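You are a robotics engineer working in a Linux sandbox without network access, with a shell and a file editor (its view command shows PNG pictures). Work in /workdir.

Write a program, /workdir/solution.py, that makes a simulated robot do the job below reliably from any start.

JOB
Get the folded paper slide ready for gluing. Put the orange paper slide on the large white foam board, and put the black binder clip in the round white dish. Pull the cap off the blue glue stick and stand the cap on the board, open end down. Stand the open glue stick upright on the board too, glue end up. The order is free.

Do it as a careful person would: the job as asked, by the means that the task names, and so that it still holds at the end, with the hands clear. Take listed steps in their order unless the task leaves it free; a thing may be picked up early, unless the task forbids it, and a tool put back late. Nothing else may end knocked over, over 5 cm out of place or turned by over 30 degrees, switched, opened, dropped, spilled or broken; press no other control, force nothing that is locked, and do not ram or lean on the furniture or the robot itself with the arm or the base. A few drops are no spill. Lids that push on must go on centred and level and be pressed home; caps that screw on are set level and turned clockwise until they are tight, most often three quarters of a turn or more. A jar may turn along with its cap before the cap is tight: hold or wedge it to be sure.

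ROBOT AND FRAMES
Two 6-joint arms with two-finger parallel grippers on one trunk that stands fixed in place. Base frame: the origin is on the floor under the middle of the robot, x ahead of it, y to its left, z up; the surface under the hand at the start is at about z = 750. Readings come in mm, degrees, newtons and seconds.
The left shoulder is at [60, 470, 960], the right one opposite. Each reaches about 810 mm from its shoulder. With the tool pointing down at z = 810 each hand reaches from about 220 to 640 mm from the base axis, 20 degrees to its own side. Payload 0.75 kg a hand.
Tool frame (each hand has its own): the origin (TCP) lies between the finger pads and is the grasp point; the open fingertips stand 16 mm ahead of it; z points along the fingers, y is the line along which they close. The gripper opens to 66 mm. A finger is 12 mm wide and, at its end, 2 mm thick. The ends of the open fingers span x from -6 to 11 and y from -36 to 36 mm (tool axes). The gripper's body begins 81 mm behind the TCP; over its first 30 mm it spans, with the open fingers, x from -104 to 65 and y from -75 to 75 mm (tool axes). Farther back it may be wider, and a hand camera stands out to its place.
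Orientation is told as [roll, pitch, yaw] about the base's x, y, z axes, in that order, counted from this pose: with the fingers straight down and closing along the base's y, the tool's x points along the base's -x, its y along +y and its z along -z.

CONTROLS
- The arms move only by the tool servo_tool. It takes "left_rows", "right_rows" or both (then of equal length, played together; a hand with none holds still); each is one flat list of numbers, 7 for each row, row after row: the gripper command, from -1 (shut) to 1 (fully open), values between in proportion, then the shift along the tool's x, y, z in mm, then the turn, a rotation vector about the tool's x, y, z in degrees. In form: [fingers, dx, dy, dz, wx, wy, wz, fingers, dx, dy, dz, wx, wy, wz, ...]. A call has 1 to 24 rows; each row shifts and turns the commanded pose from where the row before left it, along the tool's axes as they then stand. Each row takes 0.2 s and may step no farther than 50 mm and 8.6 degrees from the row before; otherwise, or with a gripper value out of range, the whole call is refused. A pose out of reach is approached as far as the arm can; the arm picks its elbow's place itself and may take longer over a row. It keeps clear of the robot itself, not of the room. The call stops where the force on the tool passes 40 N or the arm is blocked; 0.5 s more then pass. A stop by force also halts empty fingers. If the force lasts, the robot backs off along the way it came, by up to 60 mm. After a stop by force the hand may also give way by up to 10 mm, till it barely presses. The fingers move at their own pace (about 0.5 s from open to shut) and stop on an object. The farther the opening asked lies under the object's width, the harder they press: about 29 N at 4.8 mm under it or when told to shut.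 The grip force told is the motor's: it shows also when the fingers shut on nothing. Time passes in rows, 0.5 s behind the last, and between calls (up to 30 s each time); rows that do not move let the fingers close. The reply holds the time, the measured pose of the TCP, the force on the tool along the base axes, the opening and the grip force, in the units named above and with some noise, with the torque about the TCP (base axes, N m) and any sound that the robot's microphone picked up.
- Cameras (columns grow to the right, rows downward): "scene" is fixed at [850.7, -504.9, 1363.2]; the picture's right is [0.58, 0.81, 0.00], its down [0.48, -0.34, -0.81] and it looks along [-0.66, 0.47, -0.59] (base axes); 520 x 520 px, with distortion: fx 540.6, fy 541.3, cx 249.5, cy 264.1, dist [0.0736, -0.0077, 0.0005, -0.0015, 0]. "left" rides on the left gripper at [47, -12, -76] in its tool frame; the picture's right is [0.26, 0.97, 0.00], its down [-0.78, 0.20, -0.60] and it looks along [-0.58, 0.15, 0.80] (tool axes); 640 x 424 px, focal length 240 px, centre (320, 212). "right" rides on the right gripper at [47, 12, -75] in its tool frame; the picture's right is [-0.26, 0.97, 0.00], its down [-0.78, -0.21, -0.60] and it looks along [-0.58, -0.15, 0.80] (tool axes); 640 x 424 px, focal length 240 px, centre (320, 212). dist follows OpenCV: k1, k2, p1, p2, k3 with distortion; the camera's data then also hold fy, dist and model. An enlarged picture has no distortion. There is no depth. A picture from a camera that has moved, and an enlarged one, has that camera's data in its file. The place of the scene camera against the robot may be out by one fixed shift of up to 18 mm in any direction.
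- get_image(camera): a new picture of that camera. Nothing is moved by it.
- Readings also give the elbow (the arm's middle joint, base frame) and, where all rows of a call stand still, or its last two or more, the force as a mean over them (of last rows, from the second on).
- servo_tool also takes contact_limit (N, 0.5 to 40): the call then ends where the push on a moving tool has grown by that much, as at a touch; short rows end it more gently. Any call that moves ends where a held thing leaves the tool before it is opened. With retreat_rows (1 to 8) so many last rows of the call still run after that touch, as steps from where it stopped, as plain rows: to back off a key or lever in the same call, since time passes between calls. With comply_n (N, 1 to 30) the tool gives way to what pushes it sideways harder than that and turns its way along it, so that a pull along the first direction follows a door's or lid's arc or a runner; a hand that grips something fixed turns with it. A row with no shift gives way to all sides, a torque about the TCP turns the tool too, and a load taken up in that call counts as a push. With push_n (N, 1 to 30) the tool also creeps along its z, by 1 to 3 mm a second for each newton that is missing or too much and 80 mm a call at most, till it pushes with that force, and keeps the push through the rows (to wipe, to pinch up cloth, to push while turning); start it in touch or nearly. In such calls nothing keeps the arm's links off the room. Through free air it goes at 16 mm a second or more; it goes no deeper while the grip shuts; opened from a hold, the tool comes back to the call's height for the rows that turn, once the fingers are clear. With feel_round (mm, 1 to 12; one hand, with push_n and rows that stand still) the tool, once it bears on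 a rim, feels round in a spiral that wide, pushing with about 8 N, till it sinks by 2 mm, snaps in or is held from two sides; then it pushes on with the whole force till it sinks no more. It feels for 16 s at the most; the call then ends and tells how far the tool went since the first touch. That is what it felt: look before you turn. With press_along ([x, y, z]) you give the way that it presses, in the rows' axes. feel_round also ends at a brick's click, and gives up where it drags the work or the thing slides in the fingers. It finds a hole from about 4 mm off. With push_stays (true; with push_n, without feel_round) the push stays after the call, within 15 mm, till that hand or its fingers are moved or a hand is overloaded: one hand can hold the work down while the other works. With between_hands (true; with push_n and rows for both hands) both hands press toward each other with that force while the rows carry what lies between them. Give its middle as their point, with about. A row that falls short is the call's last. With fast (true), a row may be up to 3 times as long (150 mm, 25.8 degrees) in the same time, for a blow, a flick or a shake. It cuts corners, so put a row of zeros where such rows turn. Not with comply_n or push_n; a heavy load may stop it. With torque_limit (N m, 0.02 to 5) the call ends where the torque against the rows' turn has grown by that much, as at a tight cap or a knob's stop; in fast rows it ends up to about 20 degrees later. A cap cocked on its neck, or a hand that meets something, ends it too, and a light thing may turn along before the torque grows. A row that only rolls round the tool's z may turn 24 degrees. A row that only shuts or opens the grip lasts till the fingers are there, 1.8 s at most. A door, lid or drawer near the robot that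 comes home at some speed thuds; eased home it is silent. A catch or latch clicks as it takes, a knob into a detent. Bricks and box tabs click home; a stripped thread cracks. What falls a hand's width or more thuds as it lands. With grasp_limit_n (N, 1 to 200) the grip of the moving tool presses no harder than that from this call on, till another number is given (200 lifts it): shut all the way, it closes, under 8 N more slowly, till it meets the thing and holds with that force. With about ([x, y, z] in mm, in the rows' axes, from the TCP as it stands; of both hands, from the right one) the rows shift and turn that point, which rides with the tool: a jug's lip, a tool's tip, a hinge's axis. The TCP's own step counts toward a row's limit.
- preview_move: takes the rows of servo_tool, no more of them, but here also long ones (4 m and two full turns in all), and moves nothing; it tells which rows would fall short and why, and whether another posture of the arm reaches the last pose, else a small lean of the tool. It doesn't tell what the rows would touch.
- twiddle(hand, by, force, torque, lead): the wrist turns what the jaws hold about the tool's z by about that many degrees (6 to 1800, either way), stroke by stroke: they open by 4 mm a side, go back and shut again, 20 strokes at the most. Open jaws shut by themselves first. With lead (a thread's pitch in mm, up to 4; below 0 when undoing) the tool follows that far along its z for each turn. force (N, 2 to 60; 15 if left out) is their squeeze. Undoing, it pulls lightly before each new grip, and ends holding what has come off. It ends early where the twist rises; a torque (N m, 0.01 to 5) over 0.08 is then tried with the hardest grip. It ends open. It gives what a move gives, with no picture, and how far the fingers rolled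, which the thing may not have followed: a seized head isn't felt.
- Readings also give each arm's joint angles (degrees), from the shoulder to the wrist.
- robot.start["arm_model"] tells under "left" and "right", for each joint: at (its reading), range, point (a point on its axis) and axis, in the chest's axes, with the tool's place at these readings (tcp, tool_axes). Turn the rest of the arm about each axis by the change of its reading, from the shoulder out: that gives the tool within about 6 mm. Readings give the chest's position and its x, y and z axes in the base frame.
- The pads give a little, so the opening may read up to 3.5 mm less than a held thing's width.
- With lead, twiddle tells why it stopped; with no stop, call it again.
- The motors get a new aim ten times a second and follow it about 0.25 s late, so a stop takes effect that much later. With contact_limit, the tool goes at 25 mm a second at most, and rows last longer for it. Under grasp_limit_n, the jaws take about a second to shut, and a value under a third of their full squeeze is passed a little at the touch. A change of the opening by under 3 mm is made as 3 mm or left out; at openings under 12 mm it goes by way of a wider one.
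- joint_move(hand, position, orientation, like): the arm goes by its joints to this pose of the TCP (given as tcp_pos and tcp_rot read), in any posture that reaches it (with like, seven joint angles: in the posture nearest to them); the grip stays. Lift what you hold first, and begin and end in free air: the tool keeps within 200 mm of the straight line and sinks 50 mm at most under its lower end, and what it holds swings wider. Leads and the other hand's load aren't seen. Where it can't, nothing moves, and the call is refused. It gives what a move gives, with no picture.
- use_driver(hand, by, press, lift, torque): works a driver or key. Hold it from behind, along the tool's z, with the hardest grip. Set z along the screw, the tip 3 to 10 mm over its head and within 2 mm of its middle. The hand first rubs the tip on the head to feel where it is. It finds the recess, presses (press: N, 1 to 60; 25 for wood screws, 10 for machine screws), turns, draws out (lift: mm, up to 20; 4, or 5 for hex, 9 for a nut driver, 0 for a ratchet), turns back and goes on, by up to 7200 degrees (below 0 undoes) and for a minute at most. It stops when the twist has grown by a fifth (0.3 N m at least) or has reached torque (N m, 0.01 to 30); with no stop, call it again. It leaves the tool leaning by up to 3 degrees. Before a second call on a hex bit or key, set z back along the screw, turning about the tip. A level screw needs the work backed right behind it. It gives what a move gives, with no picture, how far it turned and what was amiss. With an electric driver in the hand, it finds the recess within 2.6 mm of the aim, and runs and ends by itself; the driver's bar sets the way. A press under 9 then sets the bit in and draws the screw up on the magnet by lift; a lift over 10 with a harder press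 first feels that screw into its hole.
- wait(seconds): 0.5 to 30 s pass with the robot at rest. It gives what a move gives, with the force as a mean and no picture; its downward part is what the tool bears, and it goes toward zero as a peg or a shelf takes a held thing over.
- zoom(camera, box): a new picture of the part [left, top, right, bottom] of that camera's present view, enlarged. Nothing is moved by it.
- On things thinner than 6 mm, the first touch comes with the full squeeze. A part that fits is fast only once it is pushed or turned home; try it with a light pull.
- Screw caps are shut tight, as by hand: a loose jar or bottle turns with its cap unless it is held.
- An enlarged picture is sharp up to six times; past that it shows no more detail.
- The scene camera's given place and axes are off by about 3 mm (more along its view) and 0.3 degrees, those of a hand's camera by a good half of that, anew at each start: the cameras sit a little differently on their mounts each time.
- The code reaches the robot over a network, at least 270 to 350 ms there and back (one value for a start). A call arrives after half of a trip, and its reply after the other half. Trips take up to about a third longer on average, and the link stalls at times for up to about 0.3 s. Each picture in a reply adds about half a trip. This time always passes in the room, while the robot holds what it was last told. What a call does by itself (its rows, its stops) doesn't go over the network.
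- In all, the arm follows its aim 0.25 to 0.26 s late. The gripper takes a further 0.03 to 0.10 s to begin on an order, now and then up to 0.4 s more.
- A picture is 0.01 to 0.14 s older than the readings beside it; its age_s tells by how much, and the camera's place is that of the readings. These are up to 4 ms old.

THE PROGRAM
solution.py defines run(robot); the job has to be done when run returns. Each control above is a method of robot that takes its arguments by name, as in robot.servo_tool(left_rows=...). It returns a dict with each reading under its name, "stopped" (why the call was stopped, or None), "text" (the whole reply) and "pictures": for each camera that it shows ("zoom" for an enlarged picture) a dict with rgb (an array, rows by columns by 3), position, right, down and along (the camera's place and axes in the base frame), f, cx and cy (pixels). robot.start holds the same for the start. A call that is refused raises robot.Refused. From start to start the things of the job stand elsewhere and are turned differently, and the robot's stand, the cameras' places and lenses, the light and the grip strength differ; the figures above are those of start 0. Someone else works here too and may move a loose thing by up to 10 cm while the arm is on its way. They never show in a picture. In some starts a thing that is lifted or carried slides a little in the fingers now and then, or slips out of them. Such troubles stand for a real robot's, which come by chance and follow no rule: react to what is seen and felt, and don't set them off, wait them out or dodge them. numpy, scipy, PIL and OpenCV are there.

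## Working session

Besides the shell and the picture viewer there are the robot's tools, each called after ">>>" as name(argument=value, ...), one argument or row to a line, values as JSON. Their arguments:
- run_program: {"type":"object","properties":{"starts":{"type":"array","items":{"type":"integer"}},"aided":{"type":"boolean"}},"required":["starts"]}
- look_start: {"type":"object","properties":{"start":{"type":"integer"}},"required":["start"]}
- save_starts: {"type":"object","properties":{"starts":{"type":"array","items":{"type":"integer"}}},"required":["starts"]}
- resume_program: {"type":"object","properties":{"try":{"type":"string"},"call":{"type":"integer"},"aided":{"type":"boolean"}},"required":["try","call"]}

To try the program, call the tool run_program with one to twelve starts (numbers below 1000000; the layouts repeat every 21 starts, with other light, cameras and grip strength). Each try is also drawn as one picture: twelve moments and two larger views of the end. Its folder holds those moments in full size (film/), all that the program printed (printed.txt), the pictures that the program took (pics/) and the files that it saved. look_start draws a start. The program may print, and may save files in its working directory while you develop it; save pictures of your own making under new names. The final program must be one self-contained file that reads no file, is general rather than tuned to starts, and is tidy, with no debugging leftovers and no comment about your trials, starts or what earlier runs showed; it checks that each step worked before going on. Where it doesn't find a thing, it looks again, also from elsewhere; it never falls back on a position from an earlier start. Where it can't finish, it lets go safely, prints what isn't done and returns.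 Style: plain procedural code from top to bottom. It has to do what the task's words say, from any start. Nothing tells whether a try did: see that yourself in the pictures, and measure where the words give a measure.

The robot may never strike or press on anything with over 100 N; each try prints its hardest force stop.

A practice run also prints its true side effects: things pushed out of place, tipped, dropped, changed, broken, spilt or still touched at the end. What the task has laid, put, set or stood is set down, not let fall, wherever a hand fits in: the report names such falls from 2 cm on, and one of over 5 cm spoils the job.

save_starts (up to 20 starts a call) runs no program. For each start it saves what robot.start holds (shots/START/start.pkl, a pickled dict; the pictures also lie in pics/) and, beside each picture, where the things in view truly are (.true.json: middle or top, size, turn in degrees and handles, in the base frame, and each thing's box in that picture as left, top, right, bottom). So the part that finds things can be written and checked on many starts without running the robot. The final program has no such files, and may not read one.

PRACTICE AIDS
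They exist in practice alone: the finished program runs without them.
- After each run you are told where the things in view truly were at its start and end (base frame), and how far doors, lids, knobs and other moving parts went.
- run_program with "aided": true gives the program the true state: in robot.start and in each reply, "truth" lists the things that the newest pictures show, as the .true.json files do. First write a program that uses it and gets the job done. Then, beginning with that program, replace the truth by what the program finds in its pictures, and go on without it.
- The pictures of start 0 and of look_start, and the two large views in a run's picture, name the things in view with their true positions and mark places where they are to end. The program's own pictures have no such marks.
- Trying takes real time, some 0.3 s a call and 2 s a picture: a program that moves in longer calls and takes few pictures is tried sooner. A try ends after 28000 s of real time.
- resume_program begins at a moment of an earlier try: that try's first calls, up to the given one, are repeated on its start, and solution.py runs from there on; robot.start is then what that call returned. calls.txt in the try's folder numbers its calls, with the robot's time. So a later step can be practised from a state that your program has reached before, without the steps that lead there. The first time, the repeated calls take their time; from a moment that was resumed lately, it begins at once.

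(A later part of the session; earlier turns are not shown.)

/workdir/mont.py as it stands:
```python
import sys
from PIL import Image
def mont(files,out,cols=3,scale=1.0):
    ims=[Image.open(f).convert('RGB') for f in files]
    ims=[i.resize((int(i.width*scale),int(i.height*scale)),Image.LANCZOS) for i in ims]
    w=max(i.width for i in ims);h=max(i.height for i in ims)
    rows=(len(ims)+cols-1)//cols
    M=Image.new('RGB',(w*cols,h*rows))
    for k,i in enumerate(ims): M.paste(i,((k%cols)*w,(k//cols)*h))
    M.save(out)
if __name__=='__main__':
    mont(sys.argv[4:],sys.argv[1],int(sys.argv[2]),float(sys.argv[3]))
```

View /tmp/m.png

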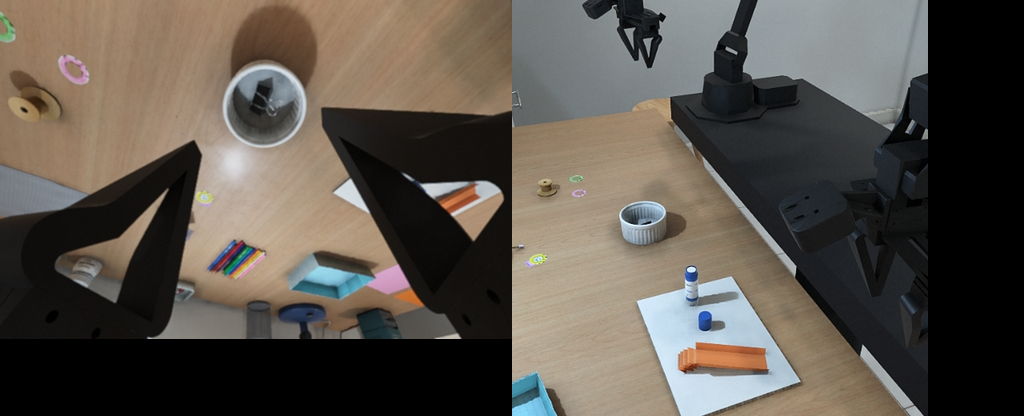

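>>> run_program(
  starts=[5190,5212,5256,5278,5347,5369],
)

```text
start 5190: the program ran to its end; ended at 528 s after 286 calls; force stops 0; side effects: none; picture: runs/032_start5190/film.png
truly, at the start (base frame, mm): paper slide middle [506.0, 113.0, 761.0], its own corners [[450.0, 158.0, 758.0], [435.0, 123.0, 758.0], [544.0, 82.0, 750.0], [555.0, 107.0, 750.0]], 75% lying open; foam base board top [320.0, 250.0, 755.0], turned -90.0 degrees; ramekin middle [426.0, -148.0, 773.0], turned 105.0 degrees; glue stick middle [380.0, 20.0, 791.0], turned -90.0 degrees; glue stick cap middle [380.0, 20.0, 822.0], turned -90.0 degrees; blue glue stick knob middle [380.0, 20.0, 756.0], turned to -0.0 degrees (shut 0.0, open 720.0); black binder clip upper wire middle [501.0, 57.0, 766.0], turned to -0.0 degrees (shut 0.0, open 160.0); black binder clip jaw middle [505.0, 49.0, 758.0], turned to -0.0 degrees (shut 0.0, open 38.0); paper swim ring middle [543.0, -52.0, 750.0], its own corners [[532.0, -41.0, 750.0], [532.0, -63.0, 750.0], [554.0, -63.0, 750.0], [554.0, -41.0, 750.0]], 100% lying open; paper air bed middle [546.0, -48.0, 750.0], its own corners [[530.0, -43.0, 750.0], [536.0, -62.0, 750.0], [566.0, -51.0, 750.0], [560.0, -33.0, 750.0]], 100% lying open; paper swim ring middle [435.0, -265.0, 750.0], its own corners [[424.0, -254.0, 750.0], [424.0, -276.0, 750.0], [446.0, -276.0, 750.0], [446.0, -254.0, 750.0]], 100% lying open; foam base board middle [320.0, 250.0, 752.0], turned -90.0 degrees; paper parasol middle [612.0, -76.0, 774.0], turned -75.0 degrees; paper swim ring middle [430.0, -335.0, 750.0], its own corners [[419.0, -324.0, 750.0], [419.0, -346.0, 750.0], [441.0, -346.0, 750.0], [441.0, -324.0, 750.0]], 100% lying open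; sky blue pencil middle [710.0, 62.0, 753.0], turned 2.0 degrees
truly, at the end (base frame, mm): paper slide middle [330.0, 296.0, 766.0], its own corners [[273.0, 339.0, 763.0], [259.0, 304.0, 763.0], [369.0, 265.0, 755.0], [379.0, 291.0, 755.0]], 74% lying open; foam base board top [320.0, 250.0, 755.0], turned -90.0 degrees; binder clip middle [429.0, -151.0, 766.0], turned 114.0 degrees; ramekin middle [426.0, -148.0, 773.0], turned 105.0 degrees; glue stick middle [321.0, 168.0, 796.0], turned -91.0 degrees; paper swim ring middle [430.0, -335.0, 750.0], its own corners [[419.0, -324.0, 750.0], [419.0, -346.0, 750.0], [441.0, -346.0, 750.0], [441.0, -324.0, 750.0]], 100% lying open; foam base board middle [320.0, 250.0, 752.0], turned -90.0 degrees; glue stick cap middle [320.0, 220.0, 766.0], turned -90.0 degrees; blue glue stick glue middle [321.0, 168.0, 805.0], slid to -0.0 (shut 0.0, open 8.0); paper swim ring middle [435.0, -265.0, 750.0], its own corners [[424.0, -254.0, 750.0], [424.0, -276.0, 750.0], [446.0, -276.0, 750.0], [446.0, -254.0, 750.0]], 100% lying open; craft paper sheet middle [512.0, 535.0, 750.0], its own corners [[411.0, 614.0, 750.0], [403.0, 467.0, 750.0], [613.0, 456.0, 750.0], [621.0, 603.0, 750.0]], 100% lying open; wooden parasol stand middle [500.0, -295.0, 763.0], turned -90.0 degrees; blue glue stick knob middle [321.0, 168.0, 761.0], turned to 0.0 degrees (shut 0.0, open 720.0); hot glue rod middle [647.0, -452.0, 868.0], slid to 0.0 (shut 0.0, open 45.0); glue gun switch middle [653.0, -491.0, 889.0], slid to 0.0 (shut 0.0, open 8.0); black binder clip upper wire middle [427.0, -146.0, 774.0], turned to -0.0 degrees (shut 0.0, open 160.0)
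truly, parts that move: blue glue stick knob turns from 0 (shut) to 720 (open) degrees: -0 at the start, -0 to -0 on the way, 0 at the end; black binder clip upper wire turns from 0 (shut) to 160 (open) degrees: -0 at the start, -0 to -0 on the way, -0 at the end; black binder clip jaw turns from 0 (shut) to 38 (open) degrees: -0 at the start, -0 to -0 on the way, -0 at the end; black binder clip lower wire turns from 0 (shut) to 160 (open) degrees: -0 at the start, -0 to 0.1 on the way, 0 at the end; hot glue rod slides from 0 (shut) to 45 (open) mm: 0 at the start, 0 to 0 on the way, 0 at the end; glue gun switch slides from 0 (shut) to 8 (open) mm: 0 at the start, 0 to 0 on the way, 0 at the end; glue gun trigger slides from 0 (shut) to 10 (open) mm: -0 at the start, -0 to -0 on the way, -0 at the end; blue glue stick glue slides from 0 (shut) to 8 (open) mm: -0 at the start, -0 to -0 on the way, -0 at the end
all done

start 5212: the program ran to its end; ended at 491 s after 253 calls; force stops 0; side effects: none; picture: runs/032_start5212/film.png
truly, at the start (base frame, mm): paper slide middle [506.0, 63.0, 761.0], its own corners [[450.0, 108.0, 758.0], [435.0, 73.0, 758.0], [544.0, 32.0, 750.0], [555.0, 57.0, 750.0]], 75% lying open; foam base board top [320.0, 200.0, 755.0], turned -90.0 degrees; binder clip middle [498.0, -108.0, 758.0], turned 118.0 degrees; ramekin middle [250.0, -193.0, 773.0], turned 51.0 degrees; glue stick middle [380.0, -30.0, 791.0], turned -90.0 degrees; glue stick cap middle [380.0, -30.0, 822.0], turned -90.0 degrees; blue glue stick knob middle [380.0, -30.0, 756.0], turned to -0.0 degrees (shut 0.0, open 720.0); foam base board middle [320.0, 200.0, 752.0], turned -90.0 degrees; black binder clip upper wire middle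 [495.0, -102.0, 766.0], turned to -0.0 degrees (shut 0.0, open 160.0); black binder clip jaw middle [499.0, -110.0, 758.0], turned to -0.0 degrees (shut 0.0, open 38.0); black binder clip lower wire middle [492.0, -97.0, 751.0], turned to -0.0 degrees (shut 0.0, open 160.0); paper swim ring middle [543.0, -102.0, 750.0], its own corners [[532.0, -91.0, 750.0], [532.0, -113.0, 750.0], [554.0, -113.0, 750.0], [554.0, -91.0, 750.0]], 100% lying open; paper air bed middle [546.0, -98.0, 750.0], its own corners [[530.0, -93.0, 750.0], [536.0, -112.0, 750.0], [566.0, -101.0, 750.0], [560.0, -83.0, 750.0]], 100% lying open; paper swim ring middle [435.0, -315.0, 750.0], its own corners [[424.0, -304.0, 750.0], [424.0, -326.0, 750.0], [446.0, -326.0, 750.0], [446.0, -304.0, 750.0]], 100% lying open; wooden parasol stand middle [500.0, -345.0, 763.0], turned -90.0 degrees; paper parasol middle [612.0, -126.0, 774.0], turned -75.0 degrees
truly, at the end (base frame, mm): paper slide middle [324.0, 249.0, 766.0], its own corners [[269.0, 294.0, 763.0], [253.0, 259.0, 763.0], [362.0, 216.0, 755.0], [373.0, 242.0, 755.0]], 73% lying open; foam base board top [319.0, 201.0, 755.0], turned -89.0 degrees; binder clip middle [253.0, -199.0, 766.0], turned 120.0 degrees; ramekin middle [250.0, -193.0, 773.0], turned 51.0 degrees; glue stick middle [320.0, 120.0, 796.0], turned -90.0 degrees; paper swim ring middle [430.0, -385.0, 750.0], its own corners [[419.0, -374.0, 750.0], [419.0, -396.0, 750.0], [441.0, -396.0, 750.0], [441.0, -374.0, 750.0]], 100% lying open; paper swim ring middle [435.0, -315.0, 750.0], its own corners [[424.0, -304.0, 750.0], [424.0, -326.0, 750.0], [446.0, -326.0, 750.0], [446.0, -304.0, 750.0]], 100% lying open; black binder clip upper wire middle [250.0,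 -194.0, 774.0], turned to -0.0 degrees (shut 0.0, open 160.0); black binder clip jaw middle [254.0, -201.0, 766.0], turned to -0.0 degrees (shut 0.0, open 38.0); craft paper sheet middle [512.0, 485.0, 750.0], its own corners [[411.0, 564.0, 750.0], [403.0, 417.0, 750.0], [613.0, 406.0, 750.0], [621.0, 553.0, 750.0]], 100% lying open; wooden parasol stand middle [500.0, -345.0, 763.0], turned -90.0 degrees; foam base board middle [319.0, 201.0, 752.0], turned -89.0 degrees; black binder clip lower wire middle [247.0, -189.0, 759.0], turned to -0.0 degrees (shut 0.0, open 160.0); glue stick cap middle [319.0, 170.0, 766.0], turned -89.0 degrees; blue glue stick glue middle [320.0, 120.0, 805.0], slid to 0.0 (shut 0.0, open 8.0); blue glue stick knob middle [320.0, 120.0, 761.0], turned to 0.0 degrees (shut 0.0, open 720.0)
truly, parts that move: blue glue stick knob turns from 0 (shut) to 720 (open) degrees: -0 at the start, -0 to 0.1 on the way, 0 at the end; black binder clip upper wire turns from 0 (shut) to 160 (open) degrees: -0 at the start, -0 to -0 on the way, -0 at the end; black binder clip jaw turns from 0 (shut) to 38 (open) degrees: -0 at the start, -0 to -0 on the way, -0 at the end; black binder clip lower wire turns from 0 (shut) to 160 (open) degrees: -0 at the start, -0 to 0.1 on the way, -0 at the end; hot glue rod slides from 0 (shut) to 45 (open) mm: 0 at the start, 0 to 0 on the way, 0 at the end; glue gun switch slides from 0 (shut) to 8 (open) mm: 0 at the start, 0 to 0 on the way, 0 at the end; glue gun trigger slides from 0 (shut) to 10 (open) mm: -0 at the start, -0 to -0 on the way, -0 at the end; blue glue stick glue slides from 0 (shut) to 8 (open) mm: 0 at the start, 0 to 0 on the way, 0 at the end
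all done

start 5256: the program ran to its end; ended at 557 s after 288 calls; force stops 0; side effects: none; picture: runs/032_start5256/film.png
truly, at the start (base frame, mm): paper slide middle [506.0, 113.0, 761.0], its own corners [[450.0, 158.0, 758.0], [435.0, 123.0, 758.0], [544.0, 82.0, 750.0], [555.0, 107.0, 750.0]], 75% lying open; foam base board top [320.0, 250.0, 755.0], turned -90.0 degrees; binder clip middle [519.0, 46.0, 758.0], turned -44.0 degrees; ramekin middle [405.0, -73.0, 773.0], turned -102.0 degrees; glue stick middle [380.0, 20.0, 791.0], turned -90.0 degrees; glue stick cap middle [380.0, 20.0, 822.0], turned -90.0 degrees; blue glue stick knob middle [380.0, 20.0, 756.0], turned to -0.0 degrees (shut 0.0, open 720.0); black binder clip upper wire middle [524.0, 41.0, 766.0], turned to -0.0 degrees (shut 0.0, open 160.0); black binder clip jaw middle [518.0, 47.0, 758.0], turned to -0.0 degrees (shut 0.0, open 38.0); black binder clip lower wire middle [528.0, 38.0, 751.0], turned to -0.0 degrees (shut 0.0, open 160.0); paper swim ring middle [543.0, -52.0, 750.0], its own corners [[532.0, -41.0, 750.0], [532.0, -63.0, 750.0], [554.0, -63.0, 750.0], [554.0, -41.0, 750.0]], 100% lying open; paper air bed middle [546.0, -48.0, 750.0], its own corners [[530.0, -43.0, 750.0], [536.0, -62.0, 750.0], [566.0, -51.0, 750.0], [560.0, -33.0, 750.0]], 100% lying open; paper swim ring middle [435.0, -265.0, 750.0], its own corners [[424.0, -254.0, 750.0], [424.0, -276.0, 750.0], [446.0, -276.0, 750.0], [446.0, -254.0, 750.0]], 100% lying open; paper parasol middle [612.0, -76.0, 774.0], turned -75.0 degrees; foam base board middle [320.0, 250.0, 752.0], turned -90.0 degrees; paper swim ring middle [430.0, -335.0, 750.0], its own corners [[419.0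, -324.0, 750.0], [419.0, -346.0, 750.0], [441.0, -346.0, 750.0], [441.0, -324.0, 750.0]], 100% lying open
truly, at the end (base frame, mm): paper slide middle [331.0, 302.0, 766.0], its own corners [[273.0, 344.0, 763.0], [260.0, 308.0, 763.0], [370.0, 272.0, 755.0], [380.0, 299.0, 755.0]], 74% lying open; foam base board top [321.0, 251.0, 755.0], turned -90.0 degrees; ramekin middle [404.0, -73.0, 773.0], turned -102.0 degrees; glue stick middle [323.0, 170.0, 796.0], turned -88.0 degrees; paper swim ring middle [430.0, -335.0, 750.0], its own corners [[419.0, -324.0, 750.0], [419.0, -346.0, 750.0], [441.0, -346.0, 750.0], [441.0, -324.0, 750.0]], 100% lying open; foam base board middle [321.0, 251.0, 752.0], turned -90.0 degrees; glue stick cap middle [320.0, 221.0, 766.0], turned -90.0 degrees; blue glue stick glue middle [323.0, 170.0, 805.0], slid to 0.0 (shut 0.0, open 8.0); paper swim ring middle [435.0, -265.0, 750.0], its own corners [[424.0, -254.0, 750.0], [424.0, -276.0, 750.0], [446.0, -276.0, 750.0], [446.0, -254.0, 750.0]], 100% lying open; craft paper sheet middle [512.0, 535.0, 750.0], its own corners [[411.0, 614.0, 750.0], [403.0, 467.0, 750.0], [613.0, 455.0, 750.0], [621.0, 603.0, 750.0]], 100% lying open; wooden parasol stand middle [500.0, -295.0, 763.0], turned -90.0 degrees; blue glue stick knob middle [323.0, 170.0, 761.0], turned to 0.3 degrees (shut 0.0, open 720.0); hot glue rod middle [647.0, -452.0, 868.0], slid to 0.0 (shut 0.0, open 45.0); glue gun switch middle [653.0, -491.0, 889.0], slid to 0.0 (shut 0.0, open 8.0); paper pool middle [619.0, 335.0, 767.0], turned -80.0 degrees; hot glue gun middle [660.0, -540.0, 818.0], turned -82.0 degrees
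truly, parts that move: blue glue stick knob turns from 0 (shut) to 720 (open) degrees: -0 at the start, -0 to 0.3 on the way, 0.3 at the end; black binder clip upper wire turns from 0 (shut) to 160 (open) degrees: -0 at the start, -0 to -0 on the way, -0 at the end; black binder clip jaw turns from 0 (shut) to 38 (open) degrees: -0 at the start, -0 to -0 on the way, -0 at the end; black binder clip lower wire turns from 0 (shut) to 160 (open) degrees: -0 at the start, -0 to 0.1 on the way, -0 at the end; hot glue rod slides from 0 (shut) to 45 (open) mm: 0 at the start, 0 to 0 on the way, 0 at the end; glue gun switch slides from 0 (shut) to 8 (open) mm: 0 at the start, 0 to 0 on the way, 0 at the end; glue gun trigger slides from 0 (shut) to 10 (open) mm: -0 at the start, -0 to -0 on the way, -0 at the end; blue glue stick glue slides from 0 (shut) to 8 (open) mm: 0 at the start, 0 to 0 on the way, 0 at the end
all done

start 5278: the program ran to its end; ended at 555 s after 281 calls; force stops 0; side effects: none; picture: runs/032_start5278/film.png
truly, at the start (base frame, mm): paper slide middle [506.0, 113.0, 761.0], its own corners [[450.0, 158.0, 758.0], [435.0, 123.0, 758.0], [544.0, 82.0, 750.0], [555.0, 107.0, 750.0]], 75% lying open; foam base board top [320.0, 250.0, 755.0], turned -90.0 degrees; binder clip middle [521.0, 27.0, 758.0], turned -79.0 degrees; ramekin middle [317.0, -243.0, 773.0], turned 88.0 degrees; glue stick middle [380.0, 20.0, 791.0], turned -90.0 degrees; glue stick cap middle [380.0, 20.0, 822.0], turned -90.0 degrees; foam base board middle [320.0, 250.0, 752.0], turned -90.0 degrees; blue glue stick knob middle [380.0, 20.0, 756.0], turned to -0.0 degrees (shut 0.0, open 720.0); paper swim ring middle [435.0, -265.0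, 750.0], its own corners [[424.0, -254.0, 750.0], [424.0, -276.0, 750.0], [446.0, -276.0, 750.0], [446.0, -254.0, 750.0]], 100% lying open; black binder clip upper wire middle [522.0, 20.0, 766.0], turned to -0.0 degrees (shut 0.0, open 160.0); black binder clip jaw middle [521.0, 29.0, 758.0], turned to -0.0 degrees (shut 0.0, open 38.0); paper swim ring middle [543.0, -52.0, 750.0], its own corners [[532.0, -41.0, 750.0], [532.0, -63.0, 750.0], [554.0, -63.0, 750.0], [554.0, -41.0, 750.0]], 100% lying open; paper air bed middle [546.0, -48.0, 750.0], its own corners [[530.0, -43.0, 750.0], [536.0, -62.0, 750.0], [566.0, -51.0, 750.0], [560.0, -33.0, 750.0]], 100% lying open; wooden parasol stand middle [500.0, -295.0, 763.0], turned -90.0 degrees; paper swim ring middle [430.0, -335.0, 750.0], its own corners [[419.0, -324.0, 750.0], [419.0, -346.0, 750.0], [441.0, -346.0, 750.0], [441.0, -324.0, 750.0]], 100% lying open; paper parasol middle [612.0, -76.0, 774.0], turned -75.0 degrees
truly, at the end (base frame, mm): paper slide middle [331.0, 299.0, 766.0], its own corners [[273.0, 341.0, 763.0], [260.0, 305.0, 763.0], [371.0, 270.0, 755.0], [381.0, 296.0, 755.0]], 74% lying open; foam base board top [322.0, 248.0, 755.0], turned -90.0 degrees; binder clip middle [312.0, -251.0, 766.0], turned -95.0 degrees; ramekin middle [317.0, -243.0, 773.0], turned 88.0 degrees; glue stick middle [324.0, 167.0, 796.0], turned -91.0 degrees; black binder clip upper wire middle [311.0, -257.0, 774.0], turned to -0.0 degrees (shut 0.0, open 160.0); black binder clip jaw middle [312.0, -249.0, 766.0], turned to -0.0 degrees (shut 0.0, open 38.0); paper swim ring middle [430.0, -335.0, 750.0], its own corners [[419.0, -324.0, 750.0], [419.0, -346.0, 750.0], [441.0, -346.0, 750.0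], [441.0, -324.0, 750.0]], 100% lying open; foam base board middle [322.0, 248.0, 752.0], turned -90.0 degrees; glue stick cap middle [320.0, 219.0, 766.0], turned -90.0 degrees; blue glue stick glue middle [324.0, 167.0, 805.0], slid to 0.0 (shut 0.0, open 8.0); paper swim ring middle [435.0, -265.0, 750.0], its own corners [[424.0, -254.0, 750.0], [424.0, -276.0, 750.0], [446.0, -276.0, 750.0], [446.0, -254.0, 750.0]], 100% lying open; wooden parasol stand middle [500.0, -295.0, 763.0], turned -90.0 degrees; craft paper sheet middle [512.0, 535.0, 750.0], its own corners [[411.0, 614.0, 750.0], [403.0, 467.0, 750.0], [613.0, 455.0, 750.0], [621.0, 603.0, 750.0]], 100% lying open; blue glue stick knob middle [324.0, 167.0, 761.0], turned to 0.1 degrees (shut 0.0, open 720.0); hot glue rod middle [647.0, -452.0, 868.0], slid to 0.0 (shut 0.0, open 45.0)
truly, parts that move: blue glue stick knob turns from 0 (shut) to 720 (open) degrees: -0 at the start, -0 to 0.1 on the way, 0.1 at the end; black binder clip upper wire turns from 0 (shut) to 160 (open) degrees: -0 at the start, -0 to -0 on the way, -0 at the end; black binder clip jaw turns from 0 (shut) to 38 (open) degrees: -0 at the start, -0 to -0 on the way, -0 at the end; black binder clip lower wire turns from 0 (shut) to 160 (open) degrees: -0 at the start, -0 to 0.1 on the way, -0 at the end; hot glue rod slides from 0 (shut) to 45 (open) mm: 0 at the start, 0 to 0 on the way, 0 at the end; glue gun switch slides from 0 (shut) to 8 (open) mm: 0 at the start, 0 to 0 on the way, 0 at the end; glue gun trigger slides from 0 (shut) to 10 (open) mm: -0 at the start, -0 to -0 on the way, -0 at the end; blue glue stick glue slides from 0 (shut) to 8 (open) mm: 0 at the start, 0 to 0 on the way, 0 at the end
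the fingers did not close on the clip
all done

start 5347: the program ran to its end; ended at 547 s after 294 calls; force stops 0; side effects: none; picture: runs/032_start5347/film.png
truly, at the start (base frame, mm): paper slide middle [506.0, 63.0, 761.0], its own corners [[450.0, 108.0, 758.0], [435.0, 73.0, 758.0], [544.0, 32.0, 750.0], [555.0, 57.0, 750.0]], 75% lying open; foam base board top [320.0, 200.0, 755.0], turned -90.0 degrees; binder clip middle [603.0, 135.0, 758.0], turned -70.0 degrees; ramekin middle [246.0, -256.0, 773.0], turned 125.0 degrees; glue stick middle [380.0, -30.0, 791.0], turned -90.0 degrees; glue stick cap middle [380.0, -30.0, 822.0], turned -90.0 degrees; foam base board middle [320.0, 200.0, 752.0], turned -90.0 degrees; blue glue stick knob middle [380.0, -30.0, 756.0], turned to -0.0 degrees (shut 0.0, open 720.0); black binder clip jaw middle [602.0, 137.0, 758.0], turned to -0.0 degrees (shut 0.0, open 38.0); paper swim ring middle [435.0, -315.0, 750.0], its own corners [[424.0, -304.0, 750.0], [424.0, -326.0, 750.0], [446.0, -326.0, 750.0], [446.0, -304.0, 750.0]], 100% lying open; paper swim ring middle [543.0, -102.0, 750.0], its own corners [[532.0, -91.0, 750.0], [532.0, -113.0, 750.0], [554.0, -113.0, 750.0], [554.0, -91.0, 750.0]], 100% lying open; paper air bed middle [546.0, -98.0, 750.0], its own corners [[530.0, -93.0, 750.0], [536.0, -112.0, 750.0], [566.0, -101.0, 750.0], [560.0, -83.0, 750.0]], 100% lying open; paper pool middle [618.0, 285.0, 767.0], turned -80.0 degrees
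truly, at the end (base frame, mm): paper slide middle [332.0, 246.0, 766.0], its own corners [[272.0, 284.0, 763.0], [261.0, 247.0, 763.0], [374.0, 219.0, 755.0], [382.0, 245.0, 755.0]], 73% lying open; foam base board top [323.0, 199.0, 755.0], turned -90.0 degrees; binder clip middle [251.0, -253.0, 766.0], turned -69.0 degrees; ramekin middle [248.0, -254.0, 773.0], turned 124.0 degrees; glue stick middle [329.0, 118.0, 796.0], turned -85.0 degrees; black binder clip upper wire middle [253.0, -259.0, 774.0], turned to -0.0 degrees (shut 0.0, open 160.0); paper swim ring middle [430.0, -385.0, 750.0], its own corners [[419.0, -374.0, 750.0], [419.0, -396.0, 750.0], [441.0, -396.0, 750.0], [441.0, -374.0, 750.0]], 100% lying open; black binder clip lower wire middle [255.0, -264.0, 759.0], turned to -0.0 degrees (shut 0.0, open 160.0); black binder clip jaw middle [250.0, -251.0, 766.0], turned to -0.0 degrees (shut 0.0, open 38.0); paper swim ring middle [435.0, -315.0, 750.0], its own corners [[424.0, -304.0, 750.0], [424.0, -326.0, 750.0], [446.0, -326.0, 750.0], [446.0, -304.0, 750.0]], 100% lying open; wooden parasol stand middle [500.0, -345.0, 763.0], turned -90.0 degrees; craft paper sheet middle [512.0, 485.0, 750.0], its own corners [[411.0, 564.0, 750.0], [403.0, 417.0, 750.0], [613.0, 406.0, 750.0], [621.0, 553.0, 750.0]], 100% lying open; foam base board middle [323.0, 199.0, 752.0], turned -90.0 degrees; glue stick cap middle [321.0, 170.0, 766.0], turned -90.0 degrees; blue glue stick glue middle [329.0, 118.0, 805.0], slid to 0.0 (shut 0.0, open 8.0); hot glue rod middle [647.0, -502.0, 868.0], slid to 0.0 (shut 0.0, open 45.0)
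truly, parts that move: blue glue stick knob turns from 0 (shut) to 720 (open) degrees: -0 at the start, -0 to 0.5 on the way, 0.5 at the end; black binder clip jaw turns from 0 (shut) to 38 (open) degrees: -0 at the start, -0 to -0 on the way, -0 at the end; black binder clip upper wire turns from 0 (shut) to 160 (open) degrees: -0 at the start, -0 to -0 on the way, -0 at the end; black binder clip lower wire turns from 0 (shut) to 160 (open) degrees: -0 at the start, -0 to 0.1 on the way, -0 at the end; hot glue rod slides from 0 (shut) to 45 (open) mm: 0 at the start, 0 to 0 on the way, 0 at the end; glue gun switch slides from 0 (shut) to 8 (open) mm: 0 at the start, 0 to 0 on the way, 0 at the end; glue gun trigger slides from 0 (shut) to 10 (open) mm: -0 at the start, -0 to -0 on the way, -0 at the end; blue glue stick glue slides from 0 (shut) to 8 (open) mm: 0 at the start, 0 to 0 on the way, 0 at the end
all done

start 5369: the program ran to its end; ended at 521 s after 272 calls; force stops 0; side effects: none; picture: runs/032_start5369/film.png
truly, at the start (base frame, mm): paper slide middle [506.0, 113.0, 761.0], its own corners [[450.0, 158.0, 758.0], [435.0, 123.0, 758.0], [544.0, 82.0, 750.0], [555.0, 107.0, 750.0]], 75% lying open; foam base board top [320.0, 250.0, 755.0], turned -90.0 degrees; binder clip middle [494.0, 20.0, 758.0], turned -24.0 degrees; ramekin middle [314.0, -80.0, 773.0], turned 72.0 degrees; glue stick middle [380.0, 20.0, 791.0], turned -90.0 degrees; glue stick cap middle [380.0, 20.0, 822.0], turned -90.0 degrees; blue glue stick knob middle [380.0, 20.0, 756.0], turned to -0.0 degrees (shut 0.0, open 720.0); black binder clip upper wire middle [500.0, 17.0, 766.0], turned to -0.0 degrees (shut 0.0, open 160.0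); black binder clip jaw middle [492.0, 21.0, 758.0], turned to -0.0 degrees (shut 0.0, open 38.0); black binder clip lower wire middle [505.0, 15.0, 751.0], turned to -0.0 degrees (shut 0.0, open 160.0); paper swim ring middle [543.0, -52.0, 750.0], its own corners [[532.0, -41.0, 750.0], [532.0, -63.0, 750.0], [554.0, -63.0, 750.0], [554.0, -41.0, 750.0]], 100% lying open; paper air bed middle [546.0, -48.0, 750.0], its own corners [[530.0, -43.0, 750.0], [536.0, -62.0, 750.0], [566.0, -51.0, 750.0], [560.0, -33.0, 750.0]], 100% lying open; paper swim ring middle [435.0, -265.0, 750.0], its own corners [[424.0, -254.0, 750.0], [424.0, -276.0, 750.0], [446.0, -276.0, 750.0], [446.0, -254.0, 750.0]], 100% lying open; foam base board middle [320.0, 250.0, 752.0], turned -90.0 degrees; paper parasol middle [612.0, -76.0, 774.0], turned -75.0 degrees; paper swim ring middle [430.0, -335.0, 750.0], its own corners [[419.0, -324.0, 750.0], [419.0, -346.0, 750.0], [441.0, -346.0, 750.0], [441.0, -324.0, 750.0]], 100% lying open
truly, at the end (base frame, mm): paper slide middle [331.0, 295.0, 766.0], its own corners [[273.0, 337.0, 763.0], [260.0, 301.0, 763.0], [370.0, 265.0, 755.0], [380.0, 291.0, 755.0]], 74% lying open; foam base board top [324.0, 249.0, 755.0], turned -90.0 degrees; binder clip middle [316.0, -82.0, 766.0], turned -63.0 degrees; ramekin middle [314.0, -80.0, 773.0], turned 72.0 degrees; glue stick middle [322.0, 172.0, 796.0], turned -87.0 degrees; paper swim ring middle [430.0, -335.0, 750.0], its own corners [[419.0, -324.0, 750.0], [419.0, -346.0, 750.0], [441.0, -346.0, 750.0], [441.0, -324.0, 750.0]], 100% lying open; foam base board middle [324.0, 249.0, 752.0], turned -90.0 degrees; glue stick cap middle [321.0, 220.0, 766.0], turned -91.0 degrees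; blue glue stick glue middle [322.0, 172.0, 805.0], slid to 0.0 (shut 0.0, open 8.0); paper swim ring middle [435.0, -265.0, 750.0], its own corners [[424.0, -254.0, 750.0], [424.0, -276.0, 750.0], [446.0, -276.0, 750.0], [446.0, -254.0, 750.0]], 100% lying open; craft paper sheet middle [512.0, 535.0, 750.0], its own corners [[411.0, 614.0, 750.0], [403.0, 467.0, 750.0], [613.0, 455.0, 750.0], [621.0, 603.0, 750.0]], 100% lying open; wooden parasol stand middle [500.0, -295.0, 763.0], turned -90.0 degrees; blue glue stick knob middle [322.0, 172.0, 761.0], turned to 0.2 degrees (shut 0.0, open 720.0); hot glue rod middle [647.0, -452.0, 868.0], slid to 0.0 (shut 0.0, open 45.0); glue gun switch middle [653.0, -491.0, 889.0], slid to 0.0 (shut 0.0, open 8.0); black binder clip upper wire middle [319.0, -88.0, 774.0], turned to -0.0 degrees (shut 0.0, open 160.0)
truly, parts that move: blue glue stick knob turns from 0 (shut) to 720 (open) degrees: -0 at the start, -0 to 0.2 on the way, 0.2 at the end; black binder clip upper wire turns from 0 (shut) to 160 (open) degrees: -0 at the start, -0 to -0 on the way, -0 at the end; black binder clip jaw turns from 0 (shut) to 38 (open) degrees: -0 at the start, -0 to -0 on the way, -0 at the end; black binder clip lower wire turns from 0 (shut) to 160 (open) degrees: -0 at the start, -0 to 0.1 on the way, -0 at the end; hot glue rod slides from 0 (shut) to 45 (open) mm: 0 at the start, 0 to 0 on the way, 0 at the end; glue gun switch slides from 0 (shut) to 8 (open) mm: 0 at the start, 0 to 0 on the way, 0 at the end; glue gun trigger slides from 0 (shut) to 10 (open) mm: -0 at the start, -0 to -0 on the way, -0 at the end; blue glue stick glue slides from 0 (shut) to 8 (open) mm: 0 at the start, 0 to 0 on the way, 0 at the end
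all done
```

```bash
cd /workdir; P=runs/032_start5256/pics; Q=runs/032_start5278/pics; ls $Q | grep png | tail -26 | tr '\n' ' '; python3 mont.py /tmp/m.png 2 0.7 $(ls $P/*right.png | tail -1) $(ls $P/*scene.png | tail -1); python3 mont.py /tmp/n.png 4 0.5 $(ls $Q/*.png | grep -v scene | tail -19 | head -12); cmp solution.py final_c.py && echo same; grep -nE "open\(|pickle|note\(|truth|start ?[0-9]|trial" solution.py
```

```text
246_right.png 248_right.png 251_left.png 257_right.png 259_right.png 265_right.png 269_right.png 271_right.png 274_right.png 279_scene.png 282_right.png 284_right.png 286_scene.png 288_left.png 291_left.png 295_left.png 298_scene.png 300_left.png 303_left.png 306_left.png 308_scene.png 310_left.png 312_left.png 314_scene.png 316_right.png 318_right.png same
1496:def is_open(state):
1505:    names = ["dish", "slide", "clip"] + ([] if is_open(state) else ["shut stick"])
1569:    while state["tries"][name] > 0 and results[-2:] != [None, None] and (name != "cap" or is_open(state)):
```

View /tmp/m.png

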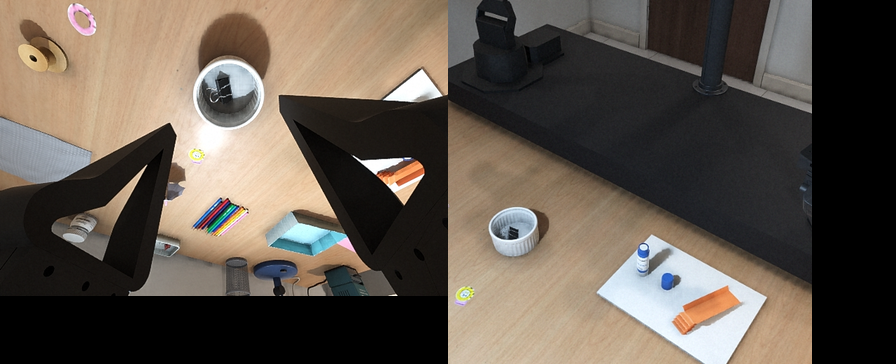

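View /tmp/n.png

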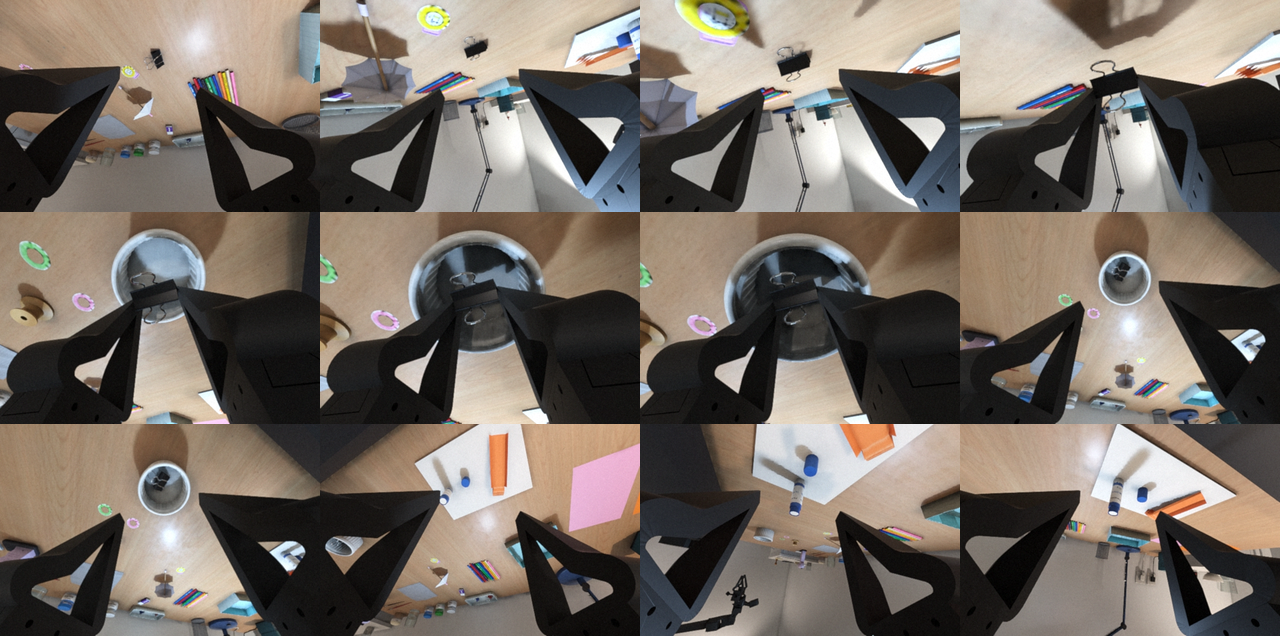

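```bash
cd /workdir; Q=runs/032_start5278/pics; ls $Q/*.png | tail -33 | head -9 | xargs -n1 basename | tr '\n' ' '; python3 mont.py /tmp/n.png 3 0.6 $(ls $Q/*.png | grep -v scene | tail -25 | head -6) 
```

```text
208_scene.png 211_right.png 213_right.png 216_left.png 224_right.png 226_right.png 243_scene.png 246_right.png 248_right.png 
```

View /tmp/n.png

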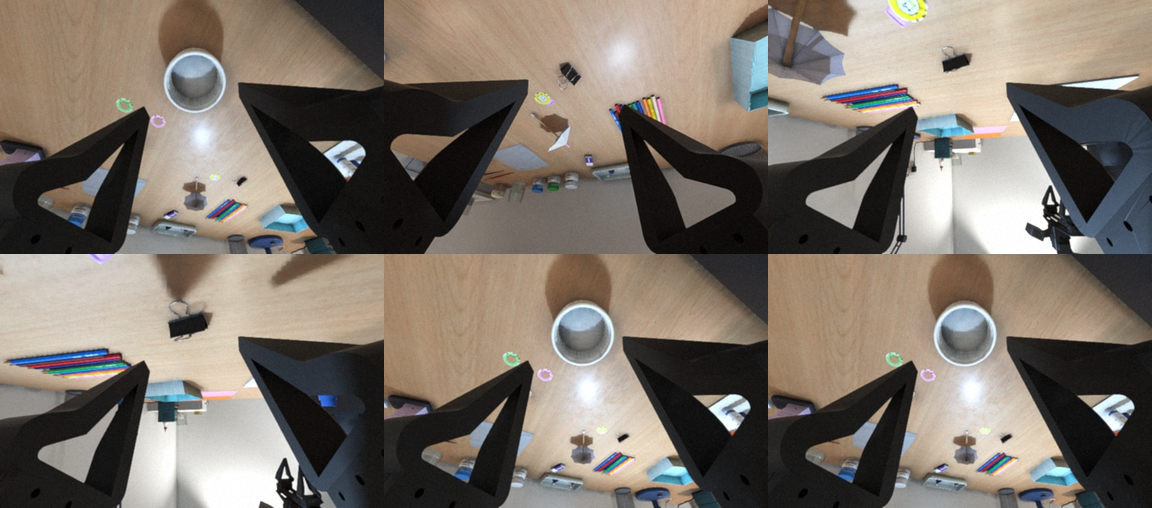

